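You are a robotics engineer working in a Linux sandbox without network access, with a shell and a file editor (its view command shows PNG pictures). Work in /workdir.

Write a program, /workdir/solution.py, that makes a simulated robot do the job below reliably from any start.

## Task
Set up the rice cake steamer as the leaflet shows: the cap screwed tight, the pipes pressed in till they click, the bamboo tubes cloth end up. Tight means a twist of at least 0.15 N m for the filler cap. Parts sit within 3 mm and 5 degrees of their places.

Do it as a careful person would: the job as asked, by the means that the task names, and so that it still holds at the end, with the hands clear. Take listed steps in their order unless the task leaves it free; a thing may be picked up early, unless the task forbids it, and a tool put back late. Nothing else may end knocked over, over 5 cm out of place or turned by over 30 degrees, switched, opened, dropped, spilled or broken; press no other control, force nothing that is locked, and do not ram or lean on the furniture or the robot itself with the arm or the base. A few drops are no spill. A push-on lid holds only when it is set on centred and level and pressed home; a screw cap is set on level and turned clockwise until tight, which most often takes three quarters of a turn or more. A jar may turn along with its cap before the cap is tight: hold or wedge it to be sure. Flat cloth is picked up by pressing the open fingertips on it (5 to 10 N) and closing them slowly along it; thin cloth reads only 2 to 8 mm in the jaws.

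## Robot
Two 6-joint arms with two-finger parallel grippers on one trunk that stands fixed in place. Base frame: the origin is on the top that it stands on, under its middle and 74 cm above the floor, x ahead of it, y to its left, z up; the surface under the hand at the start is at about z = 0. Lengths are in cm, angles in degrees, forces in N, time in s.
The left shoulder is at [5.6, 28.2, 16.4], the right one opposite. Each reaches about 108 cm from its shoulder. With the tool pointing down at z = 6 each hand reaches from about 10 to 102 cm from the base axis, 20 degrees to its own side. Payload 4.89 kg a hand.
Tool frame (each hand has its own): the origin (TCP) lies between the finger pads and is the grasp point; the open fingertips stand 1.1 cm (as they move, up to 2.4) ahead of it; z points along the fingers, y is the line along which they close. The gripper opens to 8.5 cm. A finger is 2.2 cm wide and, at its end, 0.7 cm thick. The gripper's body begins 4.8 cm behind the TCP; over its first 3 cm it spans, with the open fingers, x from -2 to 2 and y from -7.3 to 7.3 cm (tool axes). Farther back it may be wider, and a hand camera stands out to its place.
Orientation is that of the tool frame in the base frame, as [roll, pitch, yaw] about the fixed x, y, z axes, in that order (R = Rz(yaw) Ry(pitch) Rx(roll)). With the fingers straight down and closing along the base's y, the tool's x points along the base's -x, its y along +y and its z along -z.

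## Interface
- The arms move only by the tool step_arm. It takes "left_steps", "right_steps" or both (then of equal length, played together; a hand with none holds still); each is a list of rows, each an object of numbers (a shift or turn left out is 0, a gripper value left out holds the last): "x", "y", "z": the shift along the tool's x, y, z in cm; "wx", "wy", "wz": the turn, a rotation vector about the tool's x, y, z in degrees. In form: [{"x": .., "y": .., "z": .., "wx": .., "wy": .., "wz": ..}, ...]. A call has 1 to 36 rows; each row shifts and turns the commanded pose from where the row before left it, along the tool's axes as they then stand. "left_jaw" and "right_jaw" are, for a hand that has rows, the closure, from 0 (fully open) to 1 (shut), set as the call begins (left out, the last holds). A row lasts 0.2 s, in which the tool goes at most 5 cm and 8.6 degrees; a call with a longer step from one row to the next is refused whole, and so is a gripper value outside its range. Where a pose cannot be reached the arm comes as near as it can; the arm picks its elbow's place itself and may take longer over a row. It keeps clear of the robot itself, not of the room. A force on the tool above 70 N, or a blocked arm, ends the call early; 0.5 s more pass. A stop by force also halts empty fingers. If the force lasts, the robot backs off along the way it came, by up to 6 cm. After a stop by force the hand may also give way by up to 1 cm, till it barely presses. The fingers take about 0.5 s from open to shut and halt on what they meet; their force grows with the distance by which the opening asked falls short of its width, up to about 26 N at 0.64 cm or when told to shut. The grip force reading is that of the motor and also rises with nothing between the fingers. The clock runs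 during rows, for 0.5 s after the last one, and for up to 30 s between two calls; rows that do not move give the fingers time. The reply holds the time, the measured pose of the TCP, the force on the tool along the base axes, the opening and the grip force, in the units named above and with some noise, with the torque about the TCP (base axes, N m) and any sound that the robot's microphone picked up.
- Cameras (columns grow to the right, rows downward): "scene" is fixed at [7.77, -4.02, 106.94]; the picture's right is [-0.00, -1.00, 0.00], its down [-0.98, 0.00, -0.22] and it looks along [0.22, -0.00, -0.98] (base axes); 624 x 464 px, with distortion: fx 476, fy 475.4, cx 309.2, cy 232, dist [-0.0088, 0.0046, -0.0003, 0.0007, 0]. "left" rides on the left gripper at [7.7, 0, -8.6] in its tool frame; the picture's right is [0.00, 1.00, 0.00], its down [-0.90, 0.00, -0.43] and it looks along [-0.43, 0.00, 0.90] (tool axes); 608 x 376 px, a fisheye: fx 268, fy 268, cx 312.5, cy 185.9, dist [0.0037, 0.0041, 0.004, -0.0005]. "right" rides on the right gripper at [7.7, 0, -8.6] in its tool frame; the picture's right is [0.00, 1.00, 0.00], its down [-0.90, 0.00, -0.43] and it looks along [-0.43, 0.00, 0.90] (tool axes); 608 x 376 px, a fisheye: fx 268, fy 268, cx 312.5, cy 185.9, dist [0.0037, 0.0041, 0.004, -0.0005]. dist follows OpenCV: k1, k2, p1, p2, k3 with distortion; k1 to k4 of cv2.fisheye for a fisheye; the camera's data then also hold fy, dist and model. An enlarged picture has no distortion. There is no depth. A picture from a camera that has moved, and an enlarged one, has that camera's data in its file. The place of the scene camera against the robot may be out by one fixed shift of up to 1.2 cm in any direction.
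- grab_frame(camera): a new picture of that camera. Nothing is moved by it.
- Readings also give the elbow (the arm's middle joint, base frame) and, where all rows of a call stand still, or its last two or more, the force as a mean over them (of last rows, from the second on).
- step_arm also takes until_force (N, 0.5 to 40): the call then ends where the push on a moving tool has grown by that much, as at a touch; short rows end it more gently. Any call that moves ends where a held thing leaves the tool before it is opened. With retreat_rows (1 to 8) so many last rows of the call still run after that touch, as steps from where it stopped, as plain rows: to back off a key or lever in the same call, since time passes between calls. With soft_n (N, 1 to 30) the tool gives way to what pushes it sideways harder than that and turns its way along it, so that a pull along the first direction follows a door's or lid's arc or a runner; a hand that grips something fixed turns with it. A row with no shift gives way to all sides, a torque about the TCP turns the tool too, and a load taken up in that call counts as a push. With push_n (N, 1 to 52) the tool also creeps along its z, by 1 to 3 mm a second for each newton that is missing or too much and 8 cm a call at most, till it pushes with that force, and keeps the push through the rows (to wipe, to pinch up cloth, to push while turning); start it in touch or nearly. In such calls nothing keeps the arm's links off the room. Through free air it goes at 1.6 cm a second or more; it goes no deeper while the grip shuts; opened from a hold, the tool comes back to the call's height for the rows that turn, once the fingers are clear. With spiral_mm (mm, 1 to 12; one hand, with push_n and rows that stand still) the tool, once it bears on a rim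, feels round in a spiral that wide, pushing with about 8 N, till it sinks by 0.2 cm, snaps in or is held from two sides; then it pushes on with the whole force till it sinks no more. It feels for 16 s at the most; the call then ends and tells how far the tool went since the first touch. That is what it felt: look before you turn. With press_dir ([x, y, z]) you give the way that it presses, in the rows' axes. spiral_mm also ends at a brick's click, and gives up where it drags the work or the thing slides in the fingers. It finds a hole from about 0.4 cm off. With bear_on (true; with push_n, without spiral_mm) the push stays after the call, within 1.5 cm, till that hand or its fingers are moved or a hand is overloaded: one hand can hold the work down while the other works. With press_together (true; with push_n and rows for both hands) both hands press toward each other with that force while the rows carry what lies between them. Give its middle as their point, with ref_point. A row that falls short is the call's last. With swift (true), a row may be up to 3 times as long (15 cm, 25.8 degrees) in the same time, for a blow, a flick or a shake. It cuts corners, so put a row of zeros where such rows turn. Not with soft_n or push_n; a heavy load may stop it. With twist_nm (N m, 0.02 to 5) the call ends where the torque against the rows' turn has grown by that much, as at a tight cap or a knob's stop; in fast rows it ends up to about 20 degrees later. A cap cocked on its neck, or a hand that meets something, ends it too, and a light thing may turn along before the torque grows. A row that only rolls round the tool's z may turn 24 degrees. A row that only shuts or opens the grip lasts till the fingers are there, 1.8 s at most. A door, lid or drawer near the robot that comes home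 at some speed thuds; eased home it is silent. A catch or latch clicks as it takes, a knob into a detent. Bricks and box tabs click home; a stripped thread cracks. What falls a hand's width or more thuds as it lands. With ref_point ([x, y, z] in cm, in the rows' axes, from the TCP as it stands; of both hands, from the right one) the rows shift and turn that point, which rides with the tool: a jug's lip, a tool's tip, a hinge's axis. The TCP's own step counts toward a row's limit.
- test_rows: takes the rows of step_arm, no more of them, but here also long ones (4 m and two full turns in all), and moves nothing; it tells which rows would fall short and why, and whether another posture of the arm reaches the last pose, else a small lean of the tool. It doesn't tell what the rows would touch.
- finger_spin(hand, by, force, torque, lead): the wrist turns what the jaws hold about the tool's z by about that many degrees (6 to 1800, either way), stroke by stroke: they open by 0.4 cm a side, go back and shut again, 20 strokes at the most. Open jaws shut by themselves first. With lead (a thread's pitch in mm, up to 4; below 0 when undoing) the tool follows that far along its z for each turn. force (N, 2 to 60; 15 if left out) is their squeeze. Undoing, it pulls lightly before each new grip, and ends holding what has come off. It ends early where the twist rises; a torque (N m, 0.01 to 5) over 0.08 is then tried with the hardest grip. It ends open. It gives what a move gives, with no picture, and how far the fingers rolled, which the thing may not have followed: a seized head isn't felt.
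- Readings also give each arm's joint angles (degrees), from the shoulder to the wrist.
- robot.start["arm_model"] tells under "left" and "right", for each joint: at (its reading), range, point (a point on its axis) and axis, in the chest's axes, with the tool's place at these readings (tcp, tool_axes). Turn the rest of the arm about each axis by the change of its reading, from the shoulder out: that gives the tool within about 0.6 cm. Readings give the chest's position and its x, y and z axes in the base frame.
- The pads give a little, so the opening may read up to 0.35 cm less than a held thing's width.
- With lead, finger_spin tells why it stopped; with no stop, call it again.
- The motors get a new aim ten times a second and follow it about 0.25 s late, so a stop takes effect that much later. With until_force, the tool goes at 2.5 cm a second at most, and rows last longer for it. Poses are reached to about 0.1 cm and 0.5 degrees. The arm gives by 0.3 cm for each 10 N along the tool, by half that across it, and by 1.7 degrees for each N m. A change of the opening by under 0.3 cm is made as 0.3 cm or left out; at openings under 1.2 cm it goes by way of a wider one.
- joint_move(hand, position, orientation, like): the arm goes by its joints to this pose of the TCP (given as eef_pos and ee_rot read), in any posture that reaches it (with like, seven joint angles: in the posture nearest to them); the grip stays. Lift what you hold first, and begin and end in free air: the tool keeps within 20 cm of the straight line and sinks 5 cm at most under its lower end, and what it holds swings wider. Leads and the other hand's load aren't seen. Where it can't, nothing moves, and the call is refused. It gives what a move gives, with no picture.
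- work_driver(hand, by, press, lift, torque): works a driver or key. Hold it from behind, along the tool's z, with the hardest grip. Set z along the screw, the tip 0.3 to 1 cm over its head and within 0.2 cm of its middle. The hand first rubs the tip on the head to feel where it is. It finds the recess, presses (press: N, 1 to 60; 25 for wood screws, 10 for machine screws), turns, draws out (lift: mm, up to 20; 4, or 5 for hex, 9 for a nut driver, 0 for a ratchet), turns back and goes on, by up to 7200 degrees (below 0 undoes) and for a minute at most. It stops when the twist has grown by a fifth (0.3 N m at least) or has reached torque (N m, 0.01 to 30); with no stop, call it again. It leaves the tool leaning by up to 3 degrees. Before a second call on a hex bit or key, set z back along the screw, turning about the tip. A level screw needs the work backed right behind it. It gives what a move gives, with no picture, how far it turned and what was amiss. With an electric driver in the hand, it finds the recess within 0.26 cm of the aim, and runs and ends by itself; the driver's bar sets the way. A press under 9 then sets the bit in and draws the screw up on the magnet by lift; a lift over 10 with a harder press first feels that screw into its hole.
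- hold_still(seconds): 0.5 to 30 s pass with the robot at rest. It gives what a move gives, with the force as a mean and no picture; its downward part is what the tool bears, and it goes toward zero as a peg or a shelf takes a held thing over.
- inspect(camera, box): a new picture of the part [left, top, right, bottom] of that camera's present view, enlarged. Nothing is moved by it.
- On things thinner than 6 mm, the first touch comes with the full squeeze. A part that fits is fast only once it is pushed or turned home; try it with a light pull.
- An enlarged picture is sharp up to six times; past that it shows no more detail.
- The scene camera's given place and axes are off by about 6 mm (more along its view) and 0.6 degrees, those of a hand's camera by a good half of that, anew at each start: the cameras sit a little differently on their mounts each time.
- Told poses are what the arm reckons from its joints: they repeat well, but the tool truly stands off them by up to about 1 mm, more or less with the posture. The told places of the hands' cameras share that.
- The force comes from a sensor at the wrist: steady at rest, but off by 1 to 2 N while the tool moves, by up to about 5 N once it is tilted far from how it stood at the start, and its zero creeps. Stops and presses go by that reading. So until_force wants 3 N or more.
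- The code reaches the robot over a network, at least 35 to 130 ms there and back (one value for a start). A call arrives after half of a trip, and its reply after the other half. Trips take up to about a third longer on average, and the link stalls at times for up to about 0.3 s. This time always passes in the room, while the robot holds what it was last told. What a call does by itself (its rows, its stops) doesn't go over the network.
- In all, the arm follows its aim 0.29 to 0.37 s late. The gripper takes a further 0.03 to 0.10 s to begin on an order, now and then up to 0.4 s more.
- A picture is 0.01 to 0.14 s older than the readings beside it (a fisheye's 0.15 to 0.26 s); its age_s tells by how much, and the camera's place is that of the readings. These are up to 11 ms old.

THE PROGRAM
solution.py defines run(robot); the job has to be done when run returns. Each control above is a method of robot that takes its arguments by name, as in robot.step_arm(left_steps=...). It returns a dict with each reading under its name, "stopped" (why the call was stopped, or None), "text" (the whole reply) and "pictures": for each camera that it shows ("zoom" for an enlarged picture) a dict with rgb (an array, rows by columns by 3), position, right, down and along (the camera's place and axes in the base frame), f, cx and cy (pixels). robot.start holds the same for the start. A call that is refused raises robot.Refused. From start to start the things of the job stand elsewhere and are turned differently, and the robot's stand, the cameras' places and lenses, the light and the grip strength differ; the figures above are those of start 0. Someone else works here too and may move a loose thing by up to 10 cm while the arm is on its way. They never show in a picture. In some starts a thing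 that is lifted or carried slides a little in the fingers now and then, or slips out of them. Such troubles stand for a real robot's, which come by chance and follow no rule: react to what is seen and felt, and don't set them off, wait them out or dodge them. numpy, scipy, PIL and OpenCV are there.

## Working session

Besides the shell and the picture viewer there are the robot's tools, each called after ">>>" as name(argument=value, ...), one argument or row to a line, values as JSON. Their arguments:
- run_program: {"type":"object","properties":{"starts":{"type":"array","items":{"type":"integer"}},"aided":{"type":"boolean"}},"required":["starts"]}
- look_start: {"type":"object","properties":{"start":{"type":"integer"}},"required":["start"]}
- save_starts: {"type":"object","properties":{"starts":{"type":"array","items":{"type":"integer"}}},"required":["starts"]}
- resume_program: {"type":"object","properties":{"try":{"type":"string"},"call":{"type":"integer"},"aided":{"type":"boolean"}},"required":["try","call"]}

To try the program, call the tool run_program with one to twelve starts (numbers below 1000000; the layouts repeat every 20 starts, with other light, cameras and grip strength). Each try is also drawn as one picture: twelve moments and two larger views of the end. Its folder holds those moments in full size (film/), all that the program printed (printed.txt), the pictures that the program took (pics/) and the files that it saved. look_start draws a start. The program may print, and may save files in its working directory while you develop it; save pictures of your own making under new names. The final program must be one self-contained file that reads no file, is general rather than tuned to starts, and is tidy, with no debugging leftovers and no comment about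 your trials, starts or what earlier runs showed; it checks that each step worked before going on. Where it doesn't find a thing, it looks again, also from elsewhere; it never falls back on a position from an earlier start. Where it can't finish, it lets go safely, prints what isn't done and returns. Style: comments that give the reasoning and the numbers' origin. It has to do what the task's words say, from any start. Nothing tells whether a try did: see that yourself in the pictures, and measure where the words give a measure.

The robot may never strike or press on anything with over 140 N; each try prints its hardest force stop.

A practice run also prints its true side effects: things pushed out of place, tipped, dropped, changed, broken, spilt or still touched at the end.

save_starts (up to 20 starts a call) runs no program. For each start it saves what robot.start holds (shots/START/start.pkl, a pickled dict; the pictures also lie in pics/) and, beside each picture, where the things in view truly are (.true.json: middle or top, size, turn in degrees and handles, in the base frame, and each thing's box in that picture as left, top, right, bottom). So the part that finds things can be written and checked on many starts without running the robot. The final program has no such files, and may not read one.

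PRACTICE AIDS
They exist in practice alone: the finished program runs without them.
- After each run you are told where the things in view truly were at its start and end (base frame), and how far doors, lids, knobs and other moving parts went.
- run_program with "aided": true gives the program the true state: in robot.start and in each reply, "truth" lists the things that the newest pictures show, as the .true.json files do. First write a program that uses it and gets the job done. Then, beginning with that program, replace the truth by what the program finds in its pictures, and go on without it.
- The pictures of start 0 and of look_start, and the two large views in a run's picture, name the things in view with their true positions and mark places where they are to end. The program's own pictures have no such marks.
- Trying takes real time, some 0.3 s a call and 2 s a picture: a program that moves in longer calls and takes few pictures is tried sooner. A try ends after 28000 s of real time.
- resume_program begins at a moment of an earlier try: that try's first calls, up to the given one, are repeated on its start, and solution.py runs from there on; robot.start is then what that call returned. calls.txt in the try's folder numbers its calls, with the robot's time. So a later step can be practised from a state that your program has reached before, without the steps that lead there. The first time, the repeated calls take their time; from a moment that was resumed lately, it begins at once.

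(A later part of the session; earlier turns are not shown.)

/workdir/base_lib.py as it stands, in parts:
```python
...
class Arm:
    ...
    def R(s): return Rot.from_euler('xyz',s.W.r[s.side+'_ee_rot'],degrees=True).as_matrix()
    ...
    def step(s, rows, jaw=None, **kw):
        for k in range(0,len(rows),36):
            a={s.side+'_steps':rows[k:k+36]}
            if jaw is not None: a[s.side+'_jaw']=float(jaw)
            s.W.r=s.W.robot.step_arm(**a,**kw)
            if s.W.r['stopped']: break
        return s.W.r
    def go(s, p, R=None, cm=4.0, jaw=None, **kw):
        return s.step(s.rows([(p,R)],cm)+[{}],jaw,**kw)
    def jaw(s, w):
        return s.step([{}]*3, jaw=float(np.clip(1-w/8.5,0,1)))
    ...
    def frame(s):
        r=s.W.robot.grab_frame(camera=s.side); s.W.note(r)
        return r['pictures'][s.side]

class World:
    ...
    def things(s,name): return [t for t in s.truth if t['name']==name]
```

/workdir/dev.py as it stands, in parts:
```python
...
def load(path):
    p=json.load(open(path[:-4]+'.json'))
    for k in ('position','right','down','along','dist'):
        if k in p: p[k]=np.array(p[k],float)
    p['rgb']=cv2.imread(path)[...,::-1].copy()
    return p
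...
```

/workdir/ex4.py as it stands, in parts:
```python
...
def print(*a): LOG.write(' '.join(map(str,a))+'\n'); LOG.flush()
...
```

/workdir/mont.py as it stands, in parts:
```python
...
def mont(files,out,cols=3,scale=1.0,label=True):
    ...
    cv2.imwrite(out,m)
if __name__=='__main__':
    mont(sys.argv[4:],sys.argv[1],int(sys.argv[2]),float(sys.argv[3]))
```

```bash
cd /workdir; awk '$2>48 && $2<62' runs/007_start0/calls.txt | head -20; cat > ex5.py <<'EOF'
LOG=open('log.txt','w')
def log(*a): LOG.write(' '.join(map(str,a))+'\n'); LOG.flush()
def run(robot):
    W=World(robot); L=W.L; tot=[0]
    def st(tag):
        r=W.r; extra=[l[:110] for l in r['text'].split('\n') if not l.startswith(('left_','right_','chest','t:','left joints','right joints'))]
        L.frame(); c=W.things('filler cap')[0]; b=W.things('tin boiler')[0]
        log(tag,tot[0],r['left_eef_pos'],r['left_ee_rot'][2],'F',r['left_ft_force'],'Mz',r['left_moment'][2],'cap',c['centre'][2],c['yaw'],'boiler',b['centre'][:2],b['yaw'],extra)
    def back():
        L.jaw(5.5); L.step([{'wz':-20}]*12); L.step([{}]*3); st('open'); L.jaw(0); st('shut')
    L.jaw(5.5); L.step([{'wz':-20}]*5); L.jaw(0)
    for k in range(3):
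        L.step([{'wz':20}]*12,push_n=10,twist_nm=0.15); tot[0]+=240; st('stroke'); back()
    for k in range(22):
        L.step([{'wz':3}]*3+[{}]*3,push_n=35); tot[0]+=9; st('fine')
EOF
cat base_lib.py ex5.py > solution.py
```

```text
34 48.8 s step_arm
35 48.9 s inspect
36 50.8 s step_arm
37 50.8 s grab_frame
38 52.8 s step_arm
39 52.8 s grab_frame
40 54.7 s step_arm
41 54.8 s grab_frame
42 56.7 s step_arm
43 56.7 s grab_frame
44 58.6 s step_arm
45 58.7 s grab_frame
46 60.6 s step_arm
47 60.6 s grab_frame
```

>>> resume_program(
  try="runs/007_start0",
  call=35,
  aided=true,
)

```text
start 0: the program ran to its end; ended at 132 s after 71 calls; force stops 0; side effects: bumbong boiler is still touched; bumbong cap is still touched; picture: runs/010_start0/film.png
truly, at the start (base frame, cm): tin boiler middle [28.2, -9.5, 5.5], turned -90.0 degrees; bamboo tube middle [34.0, -29.0, 6.4], turned -90.0 degrees; bamboo tube middle [34.0, -37.5, 6.4], turned -90.0 degrees; bamboo tube middle [34.0, -46.0, 6.4], turned -90.0 degrees; filler sieve middle [27.0, 20.8, 2.1], turned -100.0 degrees; steam pipe middle [40.1, 32.2, 3.1], turned -100.0 degrees; steam pipe middle [38.7, 23.8, 3.1], turned -100.0 degrees; steam pipe middle [37.2, 15.4, 3.1], turned -100.0 degrees; filler cap middle [28.7, 30.6, 2.1], turned -100.0 degrees; steamer leaflet middle [60.6, -8.4, 13.3], turned -90.0 degrees; beige parts tray middle [34.7, 24.5, 0.8], turned -100.0 degrees; yellow t-shirt middle [46.0, 53.3, 2.6], its own corners (two of the hem, then the upper outer ends) [[42.5, 55.0, 0.2], [41.1, 53.1, 0.2], [45.9, 44.7, 0.1], [37.3, 63.0, 0.1]], the middle of its top edge [47.0, 58.7, 0.2], 24% lying open; beige peg tray middle [34.0, -37.5, 1.1], turned -90.0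 degrees
truly, at the end (base frame, cm): tin boiler middle [28.5, -9.7, 5.5], turned -93.0 degrees; bamboo tube middle [34.0, -29.0, 6.4], turned -90.0 degrees; bamboo tube middle [34.0, -37.5, 6.4], turned -90.0 degrees; bamboo tube middle [34.0, -46.0, 6.4], turned -90.0 degrees; steam pipe middle [40.1, 32.2, 3.1], turned -100.0 degrees; steam pipe middle [38.7, 23.8, 3.1], turned -100.0 degrees; steam pipe middle [37.2, 15.4, 3.1], turned -100.0 degrees; filler cap middle [28.5, -9.7, 11.6], turned 77.0 degrees; beige peg tray middle [34.0, -37.5, 1.1], turned -90.0 degrees; steamer leaflet middle [60.6, -8.4, 13.3], turned -90.0 degrees; beige parts tray middle [34.7, 24.5, 0.8], turned -100.0 degrees
```

```bash
cd /workdir; d=$(ls -d runs/* | tail -1); cat $d/log.txt
```

```text
stroke 240 [28.17, -9.41, 13.34] 40.1 F [-4.7, 2.1, 7.7] Mz 0.04 cap 12.1 20.0 boiler [28.2, -9.4] -90.0 []
open 240 [28.21, -9.41, 12.99] -80.2 F [-0.2, 0.4, 0.1] Mz 0.0 cap 12.1 20.0 boiler [28.2, -9.4] -90.0 []
shut 240 [28.17, -9.42, 13.0] -80.3 F [0.1, 0.6, 0.0] Mz 0.01 cap 12.1 20.0 boiler [28.2, -9.4] -90.0 []
stroke 480 [28.23, -9.37, 12.81] 39.9 F [-1.9, 6.0, 9.4] Mz 0.03 cap 11.9 141.0 boiler [28.2, -9.4] -90.0 []
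open 480 [28.21, -9.43, 12.4] -80.3 F [0.1, -0.1, 0.0] Mz 0.01 cap 11.9 141.0 boiler [28.2, -9.4] -90.0 []
shut 480 [28.2, -9.43, 12.42] -80.4 F [0.6, 0.6, 0.1] Mz -0.03 cap 11.9 141.0 boiler [28.2, -9.4] -90.0 []
stroke 720 [28.24, -9.35, 12.22] 40.1 F [-1.4, 5.8, 8.0] Mz 0.03 cap 11.7 -99.0 boiler [28.2, -9.4] -90.0 []
open 720 [28.21, -9.44, 11.86] -80.4 F [-0.4, 0.4, -0.1] Mz -0.01 cap 11.7 -99.0 boiler [28.2, -9.4] -90.0 []
shut 720 [28.18, -9.45, 11.88] -80.4 F [-0.2, 0.4, 0.1] Mz -0.02 cap 11.7 -99.0 boiler [28.2, -9.4] -90.0 []
fine 729 [28.21, -9.57, 10.79] -89.1 F [-3.6, 2.7, 25.4] Mz -0.05 cap 11.7 -100.0 boiler [28.2, -9.4] -90.0 []
fine 738 [28.19, -9.57, 10.79] -97.2 F [-7.1, 4.9, 36.4] Mz 0.36 cap 11.7 -109.0 boiler [28.2, -9.4] -90.0 []
fine 747 [28.17, -9.58, 10.79] -106.4 F [-5.5, 4.6, 35.0] Mz 0.33 cap 11.7 -118.0 boiler [28.2, -9.4] -90.0 []
fine 756 [28.16, -9.54, 10.79] -115.5 F [-9.4, 5.1, 36.9] Mz 0.39 cap 11.7 -127.0 boiler [28.2, -9.4] -90.0 []
fine 765 [28.18, -9.55, 10.79] -124.4 F [-5.6, 4.3, 36.4] Mz 0.39 cap 11.7 -136.0 boiler [28.3, -9.5] -91.0 []
fine 774 [28.17, -9.53, 10.79] -133.3 F [-5.4, 4.8, 34.1] Mz 0.35 cap 11.7 -144.0 boiler [28.3, -9.5] -91.0 []
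fine 783 [28.16, -9.52, 10.79] -142.4 F [-8.7, 4.4, 34.2] Mz 0.38 cap 11.7 -153.0 boiler [28.3, -9.5] -91.0 []
fine 792 [28.21, -9.53, 10.79] -151.5 F [-5.5, 3.7, 34.3] Mz 0.35 cap 11.6 -163.0 boiler [28.4, -9.5] -91.0 []
fine 801 [28.21, -9.51, 10.79] -160.4 F [-5.5, 4.5, 34.2] Mz 0.4 cap 11.6 -171.0 boiler [28.4, -9.5] -91.0 []
fine 810 [28.24, -9.5, 10.79] -169.5 F [-5.8, 3.9, 34.4] Mz 0.37 cap 11.6 180.0 boiler [28.4, -9.5] -91.0 []
fine 819 [28.26, -9.49, 10.79] -178.3 F [-2.8, 4.1, 33.6] Mz 0.35 cap 11.6 171.0 boiler [28.4, -9.5] -92.0 []
fine 828 [28.27, -9.52, 10.79] 172.7 F [-2.6, 3.9, 33.5] Mz 0.35 cap 11.6 162.0 boiler [28.4, -9.6] -92.0 []
fine 837 [28.28, -9.51, 10.79] 163.5 F [-2.7, 4.3, 33.3] Mz 0.37 cap 11.6 153.0 boiler [28.5, -9.6] -92.0 []
fine 846 [28.3, -9.5, 10.79] 154.6 F [-2.8, 4.5, 35.4] Mz 0.35 cap 11.6 144.0 boiler [28.5, -9.6] -92.0 []
fine 855 [28.33, -9.49, 10.79] 145.7 F [-3.6, 5.2, 36.0] Mz 0.4 cap 11.6 135.0 boiler [28.5, -9.6] -92.0 []
fine 864 [28.36, -9.49, 10.79] 136.6 F [0.5, 5.0, 35.2] Mz 0.39 cap 11.6 126.0 boiler [28.5, -9.6] -92.0 []
fine 873 [28.38, -9.5, 10.79] 127.6 F [0.4, 4.5, 35.1] Mz 0.39 cap 11.6 117.0 boiler [28.5, -9.7] -92.0 []
fine 882 [28.43, -9.5, 10.78] 118.7 F [0.7, 4.8, 35.1] Mz 0.37 cap 11.6 107.0 boiler [28.5, -9.7] -92.0 []
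fine 891 [28.45, -9.5, 10.78] 109.5 F [0.6, 4.5, 35.5] Mz 0.41 cap 11.6 98.0 boiler [28.5, -9.7] -93.0 []
fine 900 [28.47, -9.5, 10.78] 101.0 F [0.3, 4.6, 34.9] Mz 0.49 cap 11.6 90.0 boiler [28.5, -9.7] -93.0 []
fine 909 [28.48, -9.52, 10.78] 92.0 F [2.9, 4.1, 35.1] Mz 0.58 cap 11.6 82.0 boiler [28.5, -9.7] -93.0 []
fine 918 [28.48, -9.55, 10.78] 83.5 F [3.6, 4.5, 34.9] Mz 0.78 cap 11.6 77.0 boiler [28.5, -9.7] -93.0 []
```

```bash
cd /workdir; cat > ex5.py <<'EOF'
LOG=open('log.txt','w')
def log(*a): LOG.write(' '.join(map(str,a))+'\n'); LOG.flush()
def run(robot):
    W=World(robot); L=W.L; tot=[0]
    def st(tag):
        r=W.r; extra=[l[:110] for l in r['text'].split('\n') if not l.startswith(('left_','right_','chest','t:','left joints','right joints'))]
        L.frame(); c=W.things('filler cap')[0]; b=W.things('tin boiler')[0]
        log(tag,tot[0],r['left_eef_pos'],r['left_ee_rot'][2],'F',r['left_ft_force'],'Mz',r['left_moment'][2],'cap',c['centre'][2],c['yaw'],'boiler',b['centre'][:2],b['yaw'],'rel',(c['yaw']-b['yaw'])%360,extra)
    def back():
        L.jaw(5.5); L.step([{'wz':-20}]*12); L.go([28.2,-9.45,13.0]); L.jaw(0)
    L.jaw(5.5); L.step([{'wz':-20}]*5); L.jaw(0)
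    for k in range(3):
        L.step([{'wz':20}]*12,push_n=6,twist_nm=0.15); tot[0]+=240; st('stroke'); back()
    L.step([{'wz':8}]*28,push_n=12,twist_nm=0.1); st('to seat')
    for k in range(12):
        L.step([{'wz':1.5}]*2+[{}]*3,push_n=12); tot[0]+=3; st('fine')
    for k in range(3):
        L.step([{'wz':1.5}]*3+[{}]*3,push_n=18); tot[0]+=3; st('fine18')
    L.step([{'wz':1.5}]*3+[{}]*3,push_n=2); st('p2');L.step([{'wz':1.5}]*3+[{}]*3,push_n=2); st('p2')
    L.jaw(6); st('open')
EOF
cat base_lib.py ex5.py > solution.py
```

```text
(no output)
```

>>> resume_program(
  try="runs/007_start0",
  call=35,
  aided=true,
)

```text
start 0: the program ran to its end; ended at 125 s after 59 calls; force stops 0; side effects: none; picture: runs/011_start0/film.png
truly, at the start (base frame, cm): tin boiler middle [28.2, -9.5, 5.5], turned -90.0 degrees; bamboo tube middle [34.0, -29.0, 6.4], turned -90.0 degrees; bamboo tube middle [34.0, -37.5, 6.4], turned -90.0 degrees; bamboo tube middle [34.0, -46.0, 6.4], turned -90.0 degrees; filler sieve middle [27.0, 20.8, 2.1], turned -100.0 degrees; steam pipe middle [40.1, 32.2, 3.1], turned -100.0 degrees; steam pipe middle [38.7, 23.8, 3.1], turned -100.0 degrees; steam pipe middle [37.2, 15.4, 3.1], turned -100.0 degrees; filler cap middle [28.7, 30.6, 2.1], turned -100.0 degrees; steamer leaflet middle [60.6, -8.4, 13.3], turned -90.0 degrees; beige parts tray middle [34.7, 24.5, 0.8], turned -100.0 degrees; yellow t-shirt middle [46.0, 53.3, 2.6], its own corners (two of the hem, then the upper outer ends) [[42.5, 55.0, 0.2], [41.1, 53.1, 0.2], [45.9, 44.7, 0.1], [37.3, 63.0, 0.1]], the middle of its top edge [47.0, 58.7, 0.2], 24% lying open; beige peg tray middle [34.0, -37.5, 1.1], turned -90.0 degrees
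truly, at the end (base frame, cm): tin boiler middle [28.2, -9.5, 5.5], turned -98.0 degrees; bamboo tube middle [34.0, -29.0, 6.4], turned -90.0 degrees; bamboo tube middle [34.0, -37.5, 6.4], turned -90.0 degrees; bamboo tube middle [34.0, -46.0, 6.4], turned -90.0 degrees; steam pipe middle [40.1, 32.2, 3.1], turned -100.0 degrees; steam pipe middle [38.7, 23.8, 3.1], turned -100.0 degrees; steam pipe middle [37.2, 15.4, 3.1], turned -100.0 degrees; filler cap middle [28.2, -9.5, 11.6], turned 72.0 degrees; beige peg tray middle [34.0, -37.5, 1.1], turned -90.0 degrees; steamer leaflet middle [60.6, -8.4, 13.3], turned -90.0 degrees; beige parts tray middle [34.7, 24.5, 0.8], turned -100.0 degrees
```

```bash
cd /workdir; d=$(ls -d runs/* | tail -1); cat $d/log.txt
```

```text
stroke 240 [28.16, -9.39, 13.33] 40.1 F [-4.3, 1.4, 5.4] Mz 0.04 cap 12.1 20.0 boiler [28.2, -9.4] -90.0 rel 110.0 []
stroke 480 [28.3, -9.45, 12.84] 39.9 F [2.1, 1.6, 2.1] Mz 0.03 cap 11.9 141.0 boiler [28.2, -9.6] -90.0 rel 231.0 []
stroke 720 [28.16, -9.52, 12.77] 39.8 F [-0.9, -1.8, 4.0] Mz 0.0 cap 11.7 -99.0 boiler [28.2, -9.6] -90.0 rel 351.0 []
to seat 720 [28.21, -9.54, 12.8] 117.2 F [0.1, 0.3, 0.9] Mz -0.12 cap 11.6 98.0 boiler [28.2, -9.6] -90.0 rel 188.0 ['stopped in row 23 (left hand): the torque grew by the amount asked; the commanded pose is now the measured one']
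fine 723 [28.21, -9.54, 12.8] 115.0 F [-2.2, 3.4, 12.4] Mz 0.12 cap 11.6 96.0 boiler [28.2, -9.6] -90.0 rel 186.0 []
fine 726 [28.21, -9.54, 12.79] 112.0 F [-2.2, 3.1, 12.3] Mz 0.16 cap 11.6 93.0 boiler [28.2, -9.6] -90.0 rel 183.0 []
fine 729 [28.21, -9.54, 12.79] 108.9 F [-2.3, 3.0, 12.4] Mz 0.2 cap 11.6 90.0 boiler [28.2, -9.6] -90.0 rel 180.0 []
fine 732 [28.21, -9.55, 12.77] 105.9 F [-2.0, 3.4, 12.4] Mz 0.18 cap 11.6 88.0 boiler [28.2, -9.6] -90.0 rel 178.0 []
fine 735 [28.23, -9.58, 12.75] 102.8 F [-2.5, 2.9, 12.1] Mz 0.12 cap 11.6 88.0 boiler [28.2, -9.6] -90.0 rel 178.0 []
fine 738 [28.22, -9.58, 12.7] 100.0 F [-2.3, 0.1, 11.4] Mz 0.18 cap 11.6 87.0 boiler [28.2, -9.6] -90.0 rel 177.0 []
fine 741 [28.21, -9.57, 12.7] 96.8 F [-2.7, -0.9, 12.3] Mz 0.23 cap 11.6 84.0 boiler [28.2, -9.6] -90.0 rel 174.0 []
fine 744 [28.21, -9.57, 12.7] 94.1 F [-2.0, -0.7, 11.1] Mz 0.2 cap 11.6 82.0 boiler [28.2, -9.6] -90.0 rel 172.0 []
fine 747 [28.19, -9.59, 12.68] 91.3 F [-2.3, -0.7, 11.9] Mz 0.41 cap 11.6 80.0 boiler [28.2, -9.6] -90.0 rel 170.0 []
fine 750 [28.19, -9.6, 12.64] 88.6 F [-2.6, -0.4, 11.8] Mz 0.51 cap 11.6 80.0 boiler [28.2, -9.6] -90.0 rel 170.0 []
fine 753 [28.19, -9.59, 12.57] 85.2 F [-2.2, 2.3, 12.1] Mz 0.44 cap 11.6 80.0 boiler [28.2, -9.6] -90.0 rel 170.0 []
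fine 756 [28.21, -9.63, 12.53] 82.3 F [-1.9, 2.8, 11.9] Mz 0.37 cap 11.6 80.0 boiler [28.2, -9.6] -90.0 rel 170.0 []
fine18 759 [28.17, -9.59, 12.35] 77.4 F [-2.6, 0.8, 19.0] Mz 0.16 cap 11.5 80.0 boiler [28.2, -9.6] -90.0 rel 170.0 []
fine18 762 [28.18, -9.62, 12.14] 72.6 F [-3.0, 4.1, 18.9] Mz 0.04 cap 11.5 80.0 boiler [28.2, -9.6] -90.0 rel 170.0 []
fine18 765 [28.19, -9.59, 11.98] 68.7 F [-2.0, 0.1, 16.7] Mz 0.36 cap 11.6 80.0 boiler [28.2, -9.6] -90.0 rel 170.0 []
p2 765 [28.19, -9.53, 11.96] 64.2 F [-0.1, 0.6, 0.8] Mz 0.32 cap 11.6 76.0 boiler [28.2, -9.5] -94.0 rel 170.0 []
p2 765 [28.19, -9.52, 11.96] 59.8 F [-0.4, -0.2, 0.2] Mz 0.37 cap 11.6 72.0 boiler [28.2, -9.5] -98.0 rel 170.0 []
open 765 [28.19, -9.53, 11.96] 59.0 F [0.0, 0.3, -0.1] Mz 0.0 cap 11.6 72.0 boiler [28.2, -9.5] -98.0 rel 170.0 []
```

```bash
cd /workdir; cat > vis.py <<'EOF'
import numpy as np, cv2
from scipy.spatial.transform import Rotation
UP = np.array([0.0, 0.0, 1.0])
def turn(rotvec): return Rotation.from_rotvec(rotvec).as_matrix()

class Shape:
    def __init__(self, outer, bore=(), marks=(), plain=()):
        self.outer = np.array(outer, float)
        self.bore = np.array(bore, float).reshape(-1, 2)
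        self.rims = [v for v in [*outer, *bore, *marks] if v not in plain]
        self.height = self.outer[-1, 1]
        self.radius = self.outer[:, 0].max()
    def contains(self, pts):
        r, z = np.hypot(pts[..., 0], pts[..., 1]), pts[..., 2]
        inside = r < np.interp(z, self.outer[:, 1], self.outer[:, 0], left=0, right=0) - 0.015
        if len(self.bore):
            inside &= r > np.interp(z, self.bore[:, 1], self.bore[:, 0], left=-1, right=-1) + 0.015
        return inside
    def edges(self, eye):
        pts, tangents = [], []
        for r, z in self.rims:
            a = np.linspace(0, 2 * np.pi, int(np.clip(36 * r, 28, 110)), endpoint=False)
            pts.append(np.c_[r * np.cos(a), r * np.sin(a), np.full_like(a, z)])
            tangents.append(np.c_[-np.sin(a), np.cos(a), 0 * a])
        away, bearing = np.hypot(eye[0], eye[1]), np.arctan2(eye[1], eye[0])
        for (r, z0), (r1, z1) in zip(self.outer, self.outer[1:]):
            if r == r1 and z1 - z0 > 0.5 and away > 1.5 * r:
                z = np.arange(z0 + 0.1, z1 - 0.05, max(0.17, (z1 - z0) / 16))
                for a in bearing + np.arccos(r / away) * np.array([-1, 1]):
                    pts.append(np.c_[np.full_like(z, r * np.cos(a)), np.full_like(z, r * np.sin(a)), z])
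                    tangents.append(np.tile(UP, (len(z), 1)))
        return np.vstack(pts), np.vstack(tangents)

STEPS = np.geomspace(0.08, 20, 60)
def hidden(pts, eye, tests):
    d = eye - pts; L = np.linalg.norm(d, axis=1, keepdims=True)
    march = pts[:, None] + (d / L)[:, None] * np.minimum(STEPS[None, :], L - 1)[..., None]
    return np.any([t(march).any(1) for t in tests], 0)

class Body:
    def __init__(self, pieces, p, R=np.eye(3)):
        self.pieces, self.p, self.R = pieces, np.array(p, float), np.array(R, float)
    def contains(self, pts):
        local = (pts - self.p) @ self.R
        return np.any([s.contains(local - o) for s, o in self.pieces], 0)
    def edges(self, eye, screens=()):
        local_eye = (eye - self.p) @ self.R
        found = [(s.edges(local_eye - o), o) for s, o in self.pieces]
        pts = np.vstack([e[0] + o for e, o in found]); tan = np.vstack([e[1] for e, o in found])
        keep = ~hidden(pts @ self.R.T + self.p, eye, [self.contains, *screens])
        return pts[keep], tan[keep]

class View:
    def __init__(self, pic, mount=np.zeros(6)):
        self.rgb = pic['rgb']; self.f = pic['f']; self.c = np.array([pic['cx'], pic['cy']])
        self.dist = pic['dist'] if pic.get('model') == 'fisheye' else None
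        self.told = np.array(pic['position'], float), np.array([pic['right'], pic['down'], pic['along']], float)
        self.set_mount(mount); self.cache = {}; self.screens = []
    def set_mount(self, mount):
        self.eye = self.told[0] + mount[:3] @ self.told[1]
        self.axes = turn(mount[3:]) @ self.told[1]
    def project(self, pts):
        v = (pts - self.eye) @ self.axes.T
        if self.dist is None:
            return self.c + self.f * v[..., :2] / np.maximum(v[..., 2:], 1e-3)
        r = np.maximum(np.linalg.norm(v[..., :2], axis=-1, keepdims=True), 1e-9)
        th = np.arctan2(r, v[..., 2:])
        th = th * (1 + sum(k * th ** (2 * i + 2) for i, k in enumerate(self.dist)))
        return self.c + self.f * th * v[..., :2] / r
    def scale(self, p):
        d = p - self.eye
        return self.f / (np.linalg.norm(d) if self.dist is not None else d @ self.axes[2])
    def tensor(self, sigma):
        sigma = round(max(sigma, 0.8) * 2) / 2
        if sigma not in self.cache:
            im = np.log(cv2.GaussianBlur(self.rgb.astype(np.float32), (0, 0), sigma) + 20)
            gx, gy = (cv2.Sobel(im, cv2.CV_32F, *k, scale=sigma / 8) for k in ((1, 0), (0, 1)))
            self.cache[sigma] = np.dstack([(gx * gx).mean(2), (gx * gy).mean(2), (gy * gy).mean(2)])
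        return self.cache[sigma]
    def sample(self, image, uv):
        flat = uv.reshape(-1, 2).astype(np.float32); n = len(flat)
        flat = np.resize(flat, (-(-n // 1024), 1024, 2))
        out = cv2.remap(image, flat, None, cv2.INTER_LINEAR, borderValue=0)
        return out.reshape(-1, *image.shape[2:])[:n].reshape(uv.shape[:-1] + image.shape[2:])
    def across(self, uv, n, sigma):
        J = self.sample(self.tensor(sigma), uv); nx, ny = n[..., 0], n[..., 1]
        a = J[..., 0] * nx * nx + 2 * J[..., 1] * nx * ny + J[..., 2] * ny * ny
        return np.sqrt(np.maximum(a, 0)), np.sqrt(np.maximum(J[..., 0] + J[..., 2] - a, 0))
    def normals(self, pts, tan):
        uv = self.project(pts); t = self.project(pts + 0.01 * tan) - uv
        t /= np.linalg.norm(t, axis=-1, keepdims=True) + 1e-12
        return uv, t[..., ::-1] * [1, -1]
    def support(self, pts, tan, sigma):
        a, b = self.across(*self.normals(pts, tan), sigma)
        return ((a - b) / (a + b + 0.02)).mean(-1)
    def nearest_edges(self, pts, tan, reach):
        uv, n = self.normals(pts, tan)
        px = max(reach * self.scale(pts.mean(0)), 1.5)
        s = np.linspace(-px, px, 21)
        a, b = self.across(uv[:, None] + s[:, None] * n[:, None], n[:, None], px / 5)
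        g = np.maximum(a - b, 0)
        peak = (a[:, 1:-1] >= a[:, :-2]) & (a[:, 1:-1] > a[:, 2:])
        pick = peak * np.sqrt(g[:, 1:-1]) * np.exp(-(s[1:-1] / px) ** 2)
        k = pick.argmax(1) + 1; i = np.arange(len(k))
        lo, mid, hi = a[i, k - 1], a[i, k], a[i, k + 1]
        off = s[k] + (s[1] - s[0]) * np.clip(0.5 * (lo - hi) / (lo - 2 * mid + hi - 1e-9), -0.5, 0.5)
        w = (pick.max(1) > 0) * g[i, k] / (g[i, k] + 0.02)
        return uv + off[:, None] * n, n, w
EOF
cat > geo.py <<'EOF'
from vis import *; from dev import load
from scipy.optimize import least_squares
import sys
def draw(v,body,im=None,col=(0,255,0)):
    im=v.rgb[...,::-1].copy() if im is None else im
    P,T=body.edges(v.eye,v.screens)
    for u in v.project(P@body.R.T+body.p): cv2.circle(im,(int(u[0]*8),int(u[1]*8)),6,col,-1,cv2.LINE_AA,3)
    return im
if __name__=='__main__':
    # radial profile of edges in boiler views
    def boiler(g):
        lidr,lidz,nr,nb,nc,sr,sb,sc,sz,ring=g
        LID=Shape([(9.0,7.0),(9.0,8.1),(lidr,lidz)],plain=[(9.0,7.0),(9.0,8.1)])
        NECK=Shape([(nr,lidz),(nr,10.9)],[(nb,lidz),(nb,10.8),(nc,10.9)],plain=[(nb,lidz),(nc,10.9)])
        SOCK=Shape([(sr,lidz),(sr,sz)],[(sb,lidz+.1),(sb,sz-0.17),(sc,sz)],plain=[(sb,lidz+.1)])
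        return [(LID,np.zeros(3)),(NECK,np.zeros(3))]+[(SOCK,ring*np.array([np.cos(a),np.sin(a),0])) for a in np.radians([0,120,240])]
    vs=[View(load(f'runs/005_start0/pics/{k}_zoom.png')) for k in ('022','026','030')]
    g0=np.array([8.6,8.5,1.6,1.25,1.4,1.15,0.65,0.82,9.6,6.0])
    x=np.r_[28.2,-9.5,0,0,np.zeros(6),g0]
    def pts(x,v,keep=None):
        b=Body(boiler(x[10:]),[x[0],x[1],x[2]],turn([0,0,x[3]])); le=(v.eye-b.p)@b.R
        f=[(s.edges(le-o),o) for s,o in b.pieces]
        return np.vstack([e[0]+o for e,o in f])@b.R.T+b.p, np.vstack([e[1] for e,o in f])@b.R.T,b
    import vis
    for reach in (0.3,0.2,0.15,0.1,0.1,0.08,0.08,0.08):
        obs=[]; xf=x.copy()
        for v in vs:
            v.set_mount(x[4:10]); P,T,b=pts(x,v); k=~hidden(P,v.eye,[b.contains]); 
            # finite-difference basis needs a fixed number of samples
            D=[]
            for j in range(len(x)):
                for h in (1e-6,-1e-6):
                    y=x.copy(); y[j]+=h; Q=pts(y,v)[0]
                    if len(Q)==len(P): D.append((Q-P)[k]/h); break
                else: D.append(P[k]*0)
            obs.append((P[k],np.array(D),*v.nearest_edges(P[k],T[k],reach)))
        def res(y):
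            o=[]
            for v,(P,D,uv,n,w) in zip(vs,obs):
                v.set_mount(y[4:10]); o.append(((v.project(P+np.tensordot(y-xf,D,1))-uv)*n).sum(1)*w)
            return np.r_[np.concatenate(o),y[2]/0.01,y[4:7]/0.5,y[7:10]/0.01]
        x=least_squares(res,x,loss='cauchy',f_scale=0.5).x
        print(np.round(x,3))
    from mont import mont
    ims=[]
    for v in vs[:2]:
        v.set_mount(x[4:10]); ims.append(cv2.resize(draw(v,pts(x,v)[2])[60:480,90:520],None,fx=2,fy=2))
    mont(ims,'view/a.png',2)
EOF
python3 geo.py | tail -4
```

```text
  2.18000000e-01  5.30000000e-02 -1.11000000e-01 -1.00000000e-03
  5.00000000e-03 -2.00000000e-02  8.74300000e+00  8.68500000e+00
  1.59200000e+00  1.26400000e+00  1.51017482e+09  1.09700000e+00
  6.67000000e-01  7.21000000e-01  9.79300000e+00  6.02300000e+00]
```

View /workdir/view/a.png

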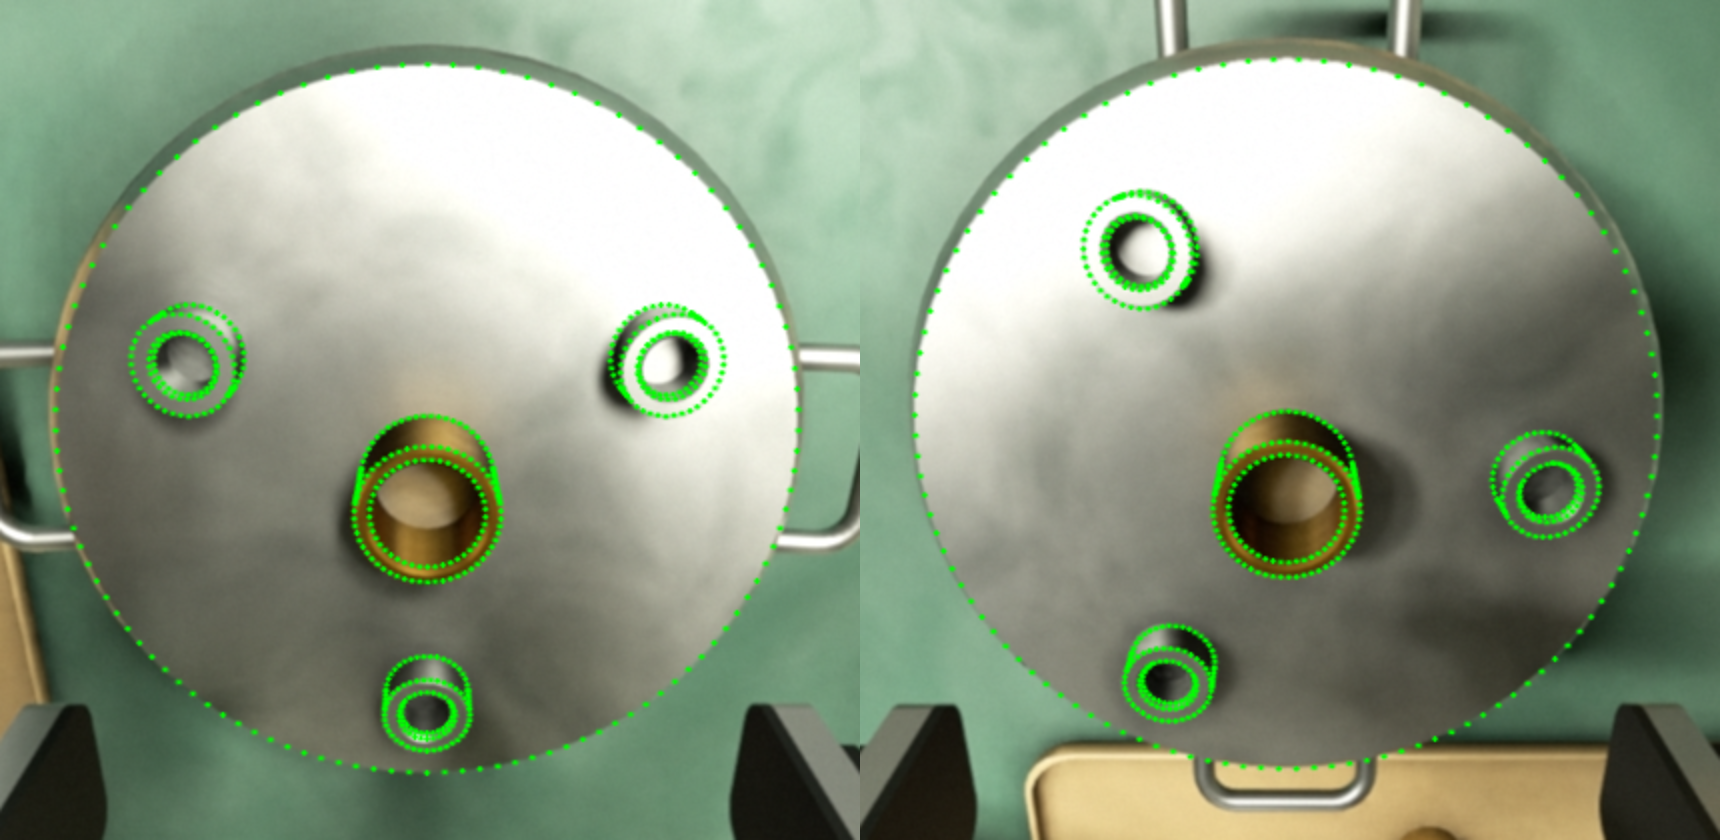

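```bash
cd /workdir; ls; cat base_lib.py; cat vis.py
```

```text
__pycache__
anom.py
base_lib.py
dev.py
ex1.py
ex2.py
ex3.py
ex4.py
ex5.py
geo.py
mont.py
pics
runs
shots
solution.py
start0
view
vis.py
import numpy as np, cv2, time
from scipy.spatial.transform import Rotation as Rot

def down(yaw):
    return Rot.from_euler('xyz',[180,0,180+yaw],degrees=True).as_matrix()

class Arm:
    def __init__(s, W, side): s.W=W; s.side=side
    @property
    def pos(s): return np.array(s.W.r[s.side+'_eef_pos'],float)
    @property
    def R(s): return Rot.from_euler('xyz',s.W.r[s.side+'_ee_rot'],degrees=True).as_matrix()
    @property
    def width(s): return s.W.r[s.side+'_width']
    @property
    def force(s): return np.array(s.W.r[s.side+'_ft_force'])
    def rows(s, way, cm=4.0, deg=8.0):
        p,R=s.pos,s.R; out=[]
        for q,Q in way:
            q=np.asarray(q,float); Q=R if Q is None else Q
            rv=Rot.from_matrix(R.T@Q).as_rotvec(degrees=True)
            n=max(1,int(np.ceil(max(np.linalg.norm(q-p)/cm,np.linalg.norm(rv)/deg))))
            dR=Rot.from_rotvec(rv/n,degrees=True).as_matrix()
            for i in range(n):
                d=R.T@((q-p)/n); w=rv/n
                out.append(dict(x=float(d[0]),y=float(d[1]),z=float(d[2]),wx=float(w[0]),wy=float(w[1]),wz=float(w[2])))
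                R=R@dR
            p=q
        return out
    def step(s, rows, jaw=None, **kw):
        for k in range(0,len(rows),36):
            a={s.side+'_steps':rows[k:k+36]}
            if jaw is not None: a[s.side+'_jaw']=float(jaw)
            s.W.r=s.W.robot.step_arm(**a,**kw)
            if s.W.r['stopped']: break
        return s.W.r
    def go(s, p, R=None, cm=4.0, jaw=None, **kw):
        return s.step(s.rows([(p,R)],cm)+[{}],jaw,**kw)
    def jaw(s, w):
        return s.step([{}]*3, jaw=float(np.clip(1-w/8.5,0,1)))
    def cam(s):
        R=s.R
        return dict(position=s.pos+R@[7.7,0,-8.6],right=R@[0,1,0],down=R@[-0.9026,0,-0.4305],along=R@[-0.4305,0,0.9026])
    def zoom(s, P, k):
        c=s.cam(); p0=s.W.robot.start['pictures'].get(s.side) or dict(f=268,cx=312,cy=186)
        d=np.asarray(P)-c['position']; v=np.array([d@c['right'],d@c['down'],d@c['along']])
        r=np.hypot(v[0],v[1]); th=np.arctan2(r,v[2])
        u=p0['cx']+p0['f']*th*v[0]/r; w=p0['cy']+p0['f']*th*v[1]/r
        hw,hh=304/k,188/k
        u=np.clip(u,hw,608-hw); w=np.clip(w,hh,376-hh)
        r=s.W.robot.inspect(camera=s.side,box=[int(u-hw),int(w-hh),int(u+hw),int(w+hh)])
        s.W.note(r)
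        return r['pictures']['zoom']
    def frame(s):
        r=s.W.robot.grab_frame(camera=s.side); s.W.note(r)
        return r['pictures'][s.side]

class World:
    def __init__(s, robot):
        s.robot=robot; s.r=robot.start; s.L=Arm(s,'left'); s.R=Arm(s,'right'); s.truth=robot.start.get('truth')
    def note(s,r):
        if 'truth' in r: s.truth=r['truth']
    def things(s,name): return [t for t in s.truth if t['name']==name]
import numpy as np, cv2
from scipy.spatial.transform import Rotation
UP = np.array([0.0, 0.0, 1.0])
def turn(rotvec): return Rotation.from_rotvec(rotvec).as_matrix()

class Shape:
    def __init__(self, outer, bore=(), marks=(), plain=()):
        self.outer = np.array(outer, float)
        self.bore = np.array(bore, float).reshape(-1, 2)
        self.rims = [v for v in [*outer, *bore, *marks] if v not in plain]
        self.height = self.outer[-1, 1]
        self.radius = self.outer[:, 0].max()
    def contains(self, pts):
        r, z = np.hypot(pts[..., 0], pts[..., 1]), pts[..., 2]
        inside = r < np.interp(z, self.outer[:, 1], self.outer[:, 0], left=0, right=0) - 0.015
        if len(self.bore):
            inside &= r > np.interp(z, self.bore[:, 1], self.bore[:, 0], left=-1, right=-1) + 0.015
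        return inside
    def edges(self, eye):
        pts, tangents = [], []
        for r, z in self.rims:
            a = np.linspace(0, 2 * np.pi, int(np.clip(36 * r, 28, 110)), endpoint=False)
            pts.append(np.c_[r * np.cos(a), r * np.sin(a), np.full_like(a, z)])
            tangents.append(np.c_[-np.sin(a), np.cos(a), 0 * a])
        away, bearing = np.hypot(eye[0], eye[1]), np.arctan2(eye[1], eye[0])
        for (r, z0), (r1, z1) in zip(self.outer, self.outer[1:]):
            if r == r1 and z1 - z0 > 0.5 and away > 1.5 * r:
                z = np.arange(z0 + 0.1, z1 - 0.05, max(0.17, (z1 - z0) / 16))
                for a in bearing + np.arccos(r / away) * np.array([-1, 1]):
                    pts.append(np.c_[np.full_like(z, r * np.cos(a)), np.full_like(z, r * np.sin(a)), z])
                    tangents.append(np.tile(UP, (len(z), 1)))
        return np.vstack(pts), np.vstack(tangents)

STEPS = np.geomspace(0.08, 20, 60)
def hidden(pts, eye, tests):
    d = eye - pts; L = np.linalg.norm(d, axis=1, keepdims=True)
    march = pts[:, None] + (d / L)[:, None] * np.minimum(STEPS[None, :], L - 1)[..., None]
    return np.any([t(march).any(1) for t in tests], 0)

class Body:
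    def __init__(self, pieces, p, R=np.eye(3)):
        self.pieces, self.p, self.R = pieces, np.array(p, float), np.array(R, float)
    def contains(self, pts):
        local = (pts - self.p) @ self.R
        return np.any([s.contains(local - o) for s, o in self.pieces], 0)
    def edges(self, eye, screens=()):
        local_eye = (eye - self.p) @ self.R
        found = [(s.edges(local_eye - o), o) for s, o in self.pieces]
        pts = np.vstack([e[0] + o for e, o in found]); tan = np.vstack([e[1] for e, o in found])
        keep = ~hidden(pts @ self.R.T + self.p, eye, [self.contains, *screens])
        return pts[keep], tan[keep]

class View:
    def __init__(self, pic, mount=np.zeros(6)):
        self.rgb = pic['rgb']; self.f = pic['f']; self.c = np.array([pic['cx'], pic['cy']])
        self.dist = pic['dist'] if pic.get('model') == 'fisheye' else None
        self.told = np.array(pic['position'], float), np.array([pic['right'], pic['down'], pic['along']], float)
        self.set_mount(mount); self.cache = {}; self.screens = []
    def set_mount(self, mount):
        self.eye = self.told[0] + mount[:3] @ self.told[1]
        self.axes = turn(mount[3:]) @ self.told[1]
    def project(self, pts):
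        v = (pts - self.eye) @ self.axes.T
        if self.dist is None:
            return self.c + self.f * v[..., :2] / np.maximum(v[..., 2:], 1e-3)
        r = np.maximum(np.linalg.norm(v[..., :2], axis=-1, keepdims=True), 1e-9)
        th = np.arctan2(r, v[..., 2:])
        th = th * (1 + sum(k * th ** (2 * i + 2) for i, k in enumerate(self.dist)))
        return self.c + self.f * th * v[..., :2] / r
    def scale(self, p):
        d = p - self.eye
        return self.f / (np.linalg.norm(d) if self.dist is not None else d @ self.axes[2])
    def tensor(self, sigma):
        sigma = round(max(sigma, 0.8) * 2) / 2
        if sigma not in self.cache:
            im = np.log(cv2.GaussianBlur(self.rgb.astype(np.float32), (0, 0), sigma) + 20)
            gx, gy = (cv2.Sobel(im, cv2.CV_32F, *k, scale=sigma / 8) for k in ((1, 0), (0, 1)))
            self.cache[sigma] = np.dstack([(gx * gx).mean(2), (gx * gy).mean(2), (gy * gy).mean(2)])
        return self.cache[sigma]
    def sample(self, image, uv):
        flat = uv.reshape(-1, 2).astype(np.float32); n = len(flat)
        flat = np.resize(flat, (-(-n // 1024), 1024, 2))
        out = cv2.remap(image, flat, None, cv2.INTER_LINEAR, borderValue=0)
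        return out.reshape(-1, *image.shape[2:])[:n].reshape(uv.shape[:-1] + image.shape[2:])
    def across(self, uv, n, sigma):
        J = self.sample(self.tensor(sigma), uv); nx, ny = n[..., 0], n[..., 1]
        a = J[..., 0] * nx * nx + 2 * J[..., 1] * nx * ny + J[..., 2] * ny * ny
        return np.sqrt(np.maximum(a, 0)), np.sqrt(np.maximum(J[..., 0] + J[..., 2] - a, 0))
    def normals(self, pts, tan):
        uv = self.project(pts); t = self.project(pts + 0.01 * tan) - uv
        t /= np.linalg.norm(t, axis=-1, keepdims=True) + 1e-12
        return uv, t[..., ::-1] * [1, -1]
    def support(self, pts, tan, sigma):
        a, b = self.across(*self.normals(pts, tan), sigma)
        return ((a - b) / (a + b + 0.02)).mean(-1)
    def nearest_edges(self, pts, tan, reach):
        uv, n = self.normals(pts, tan)
        px = max(reach * self.scale(pts.mean(0)), 1.5)
        s = np.linspace(-px, px, 21)
        a, b = self.across(uv[:, None] + s[:, None] * n[:, None], n[:, None], px / 5)
        g = np.maximum(a - b, 0)
        peak = (a[:, 1:-1] >= a[:, :-2]) & (a[:, 1:-1] > a[:, 2:])
        pick = peak * np.sqrt(g[:, 1:-1]) * np.exp(-(s[1:-1] / px) ** 2)
        k = pick.argmax(1) + 1; i = np.arange(len(k))
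        lo, mid, hi = a[i, k - 1], a[i, k], a[i, k + 1]
        off = s[k] + (s[1] - s[0]) * np.clip(0.5 * (lo - hi) / (lo - 2 * mid + hi - 1e-9), -0.5, 0.5)
        w = (pick.max(1) > 0) * g[i, k] / (g[i, k] + 0.02)
        return uv + off[:, None] * n, n, w
```

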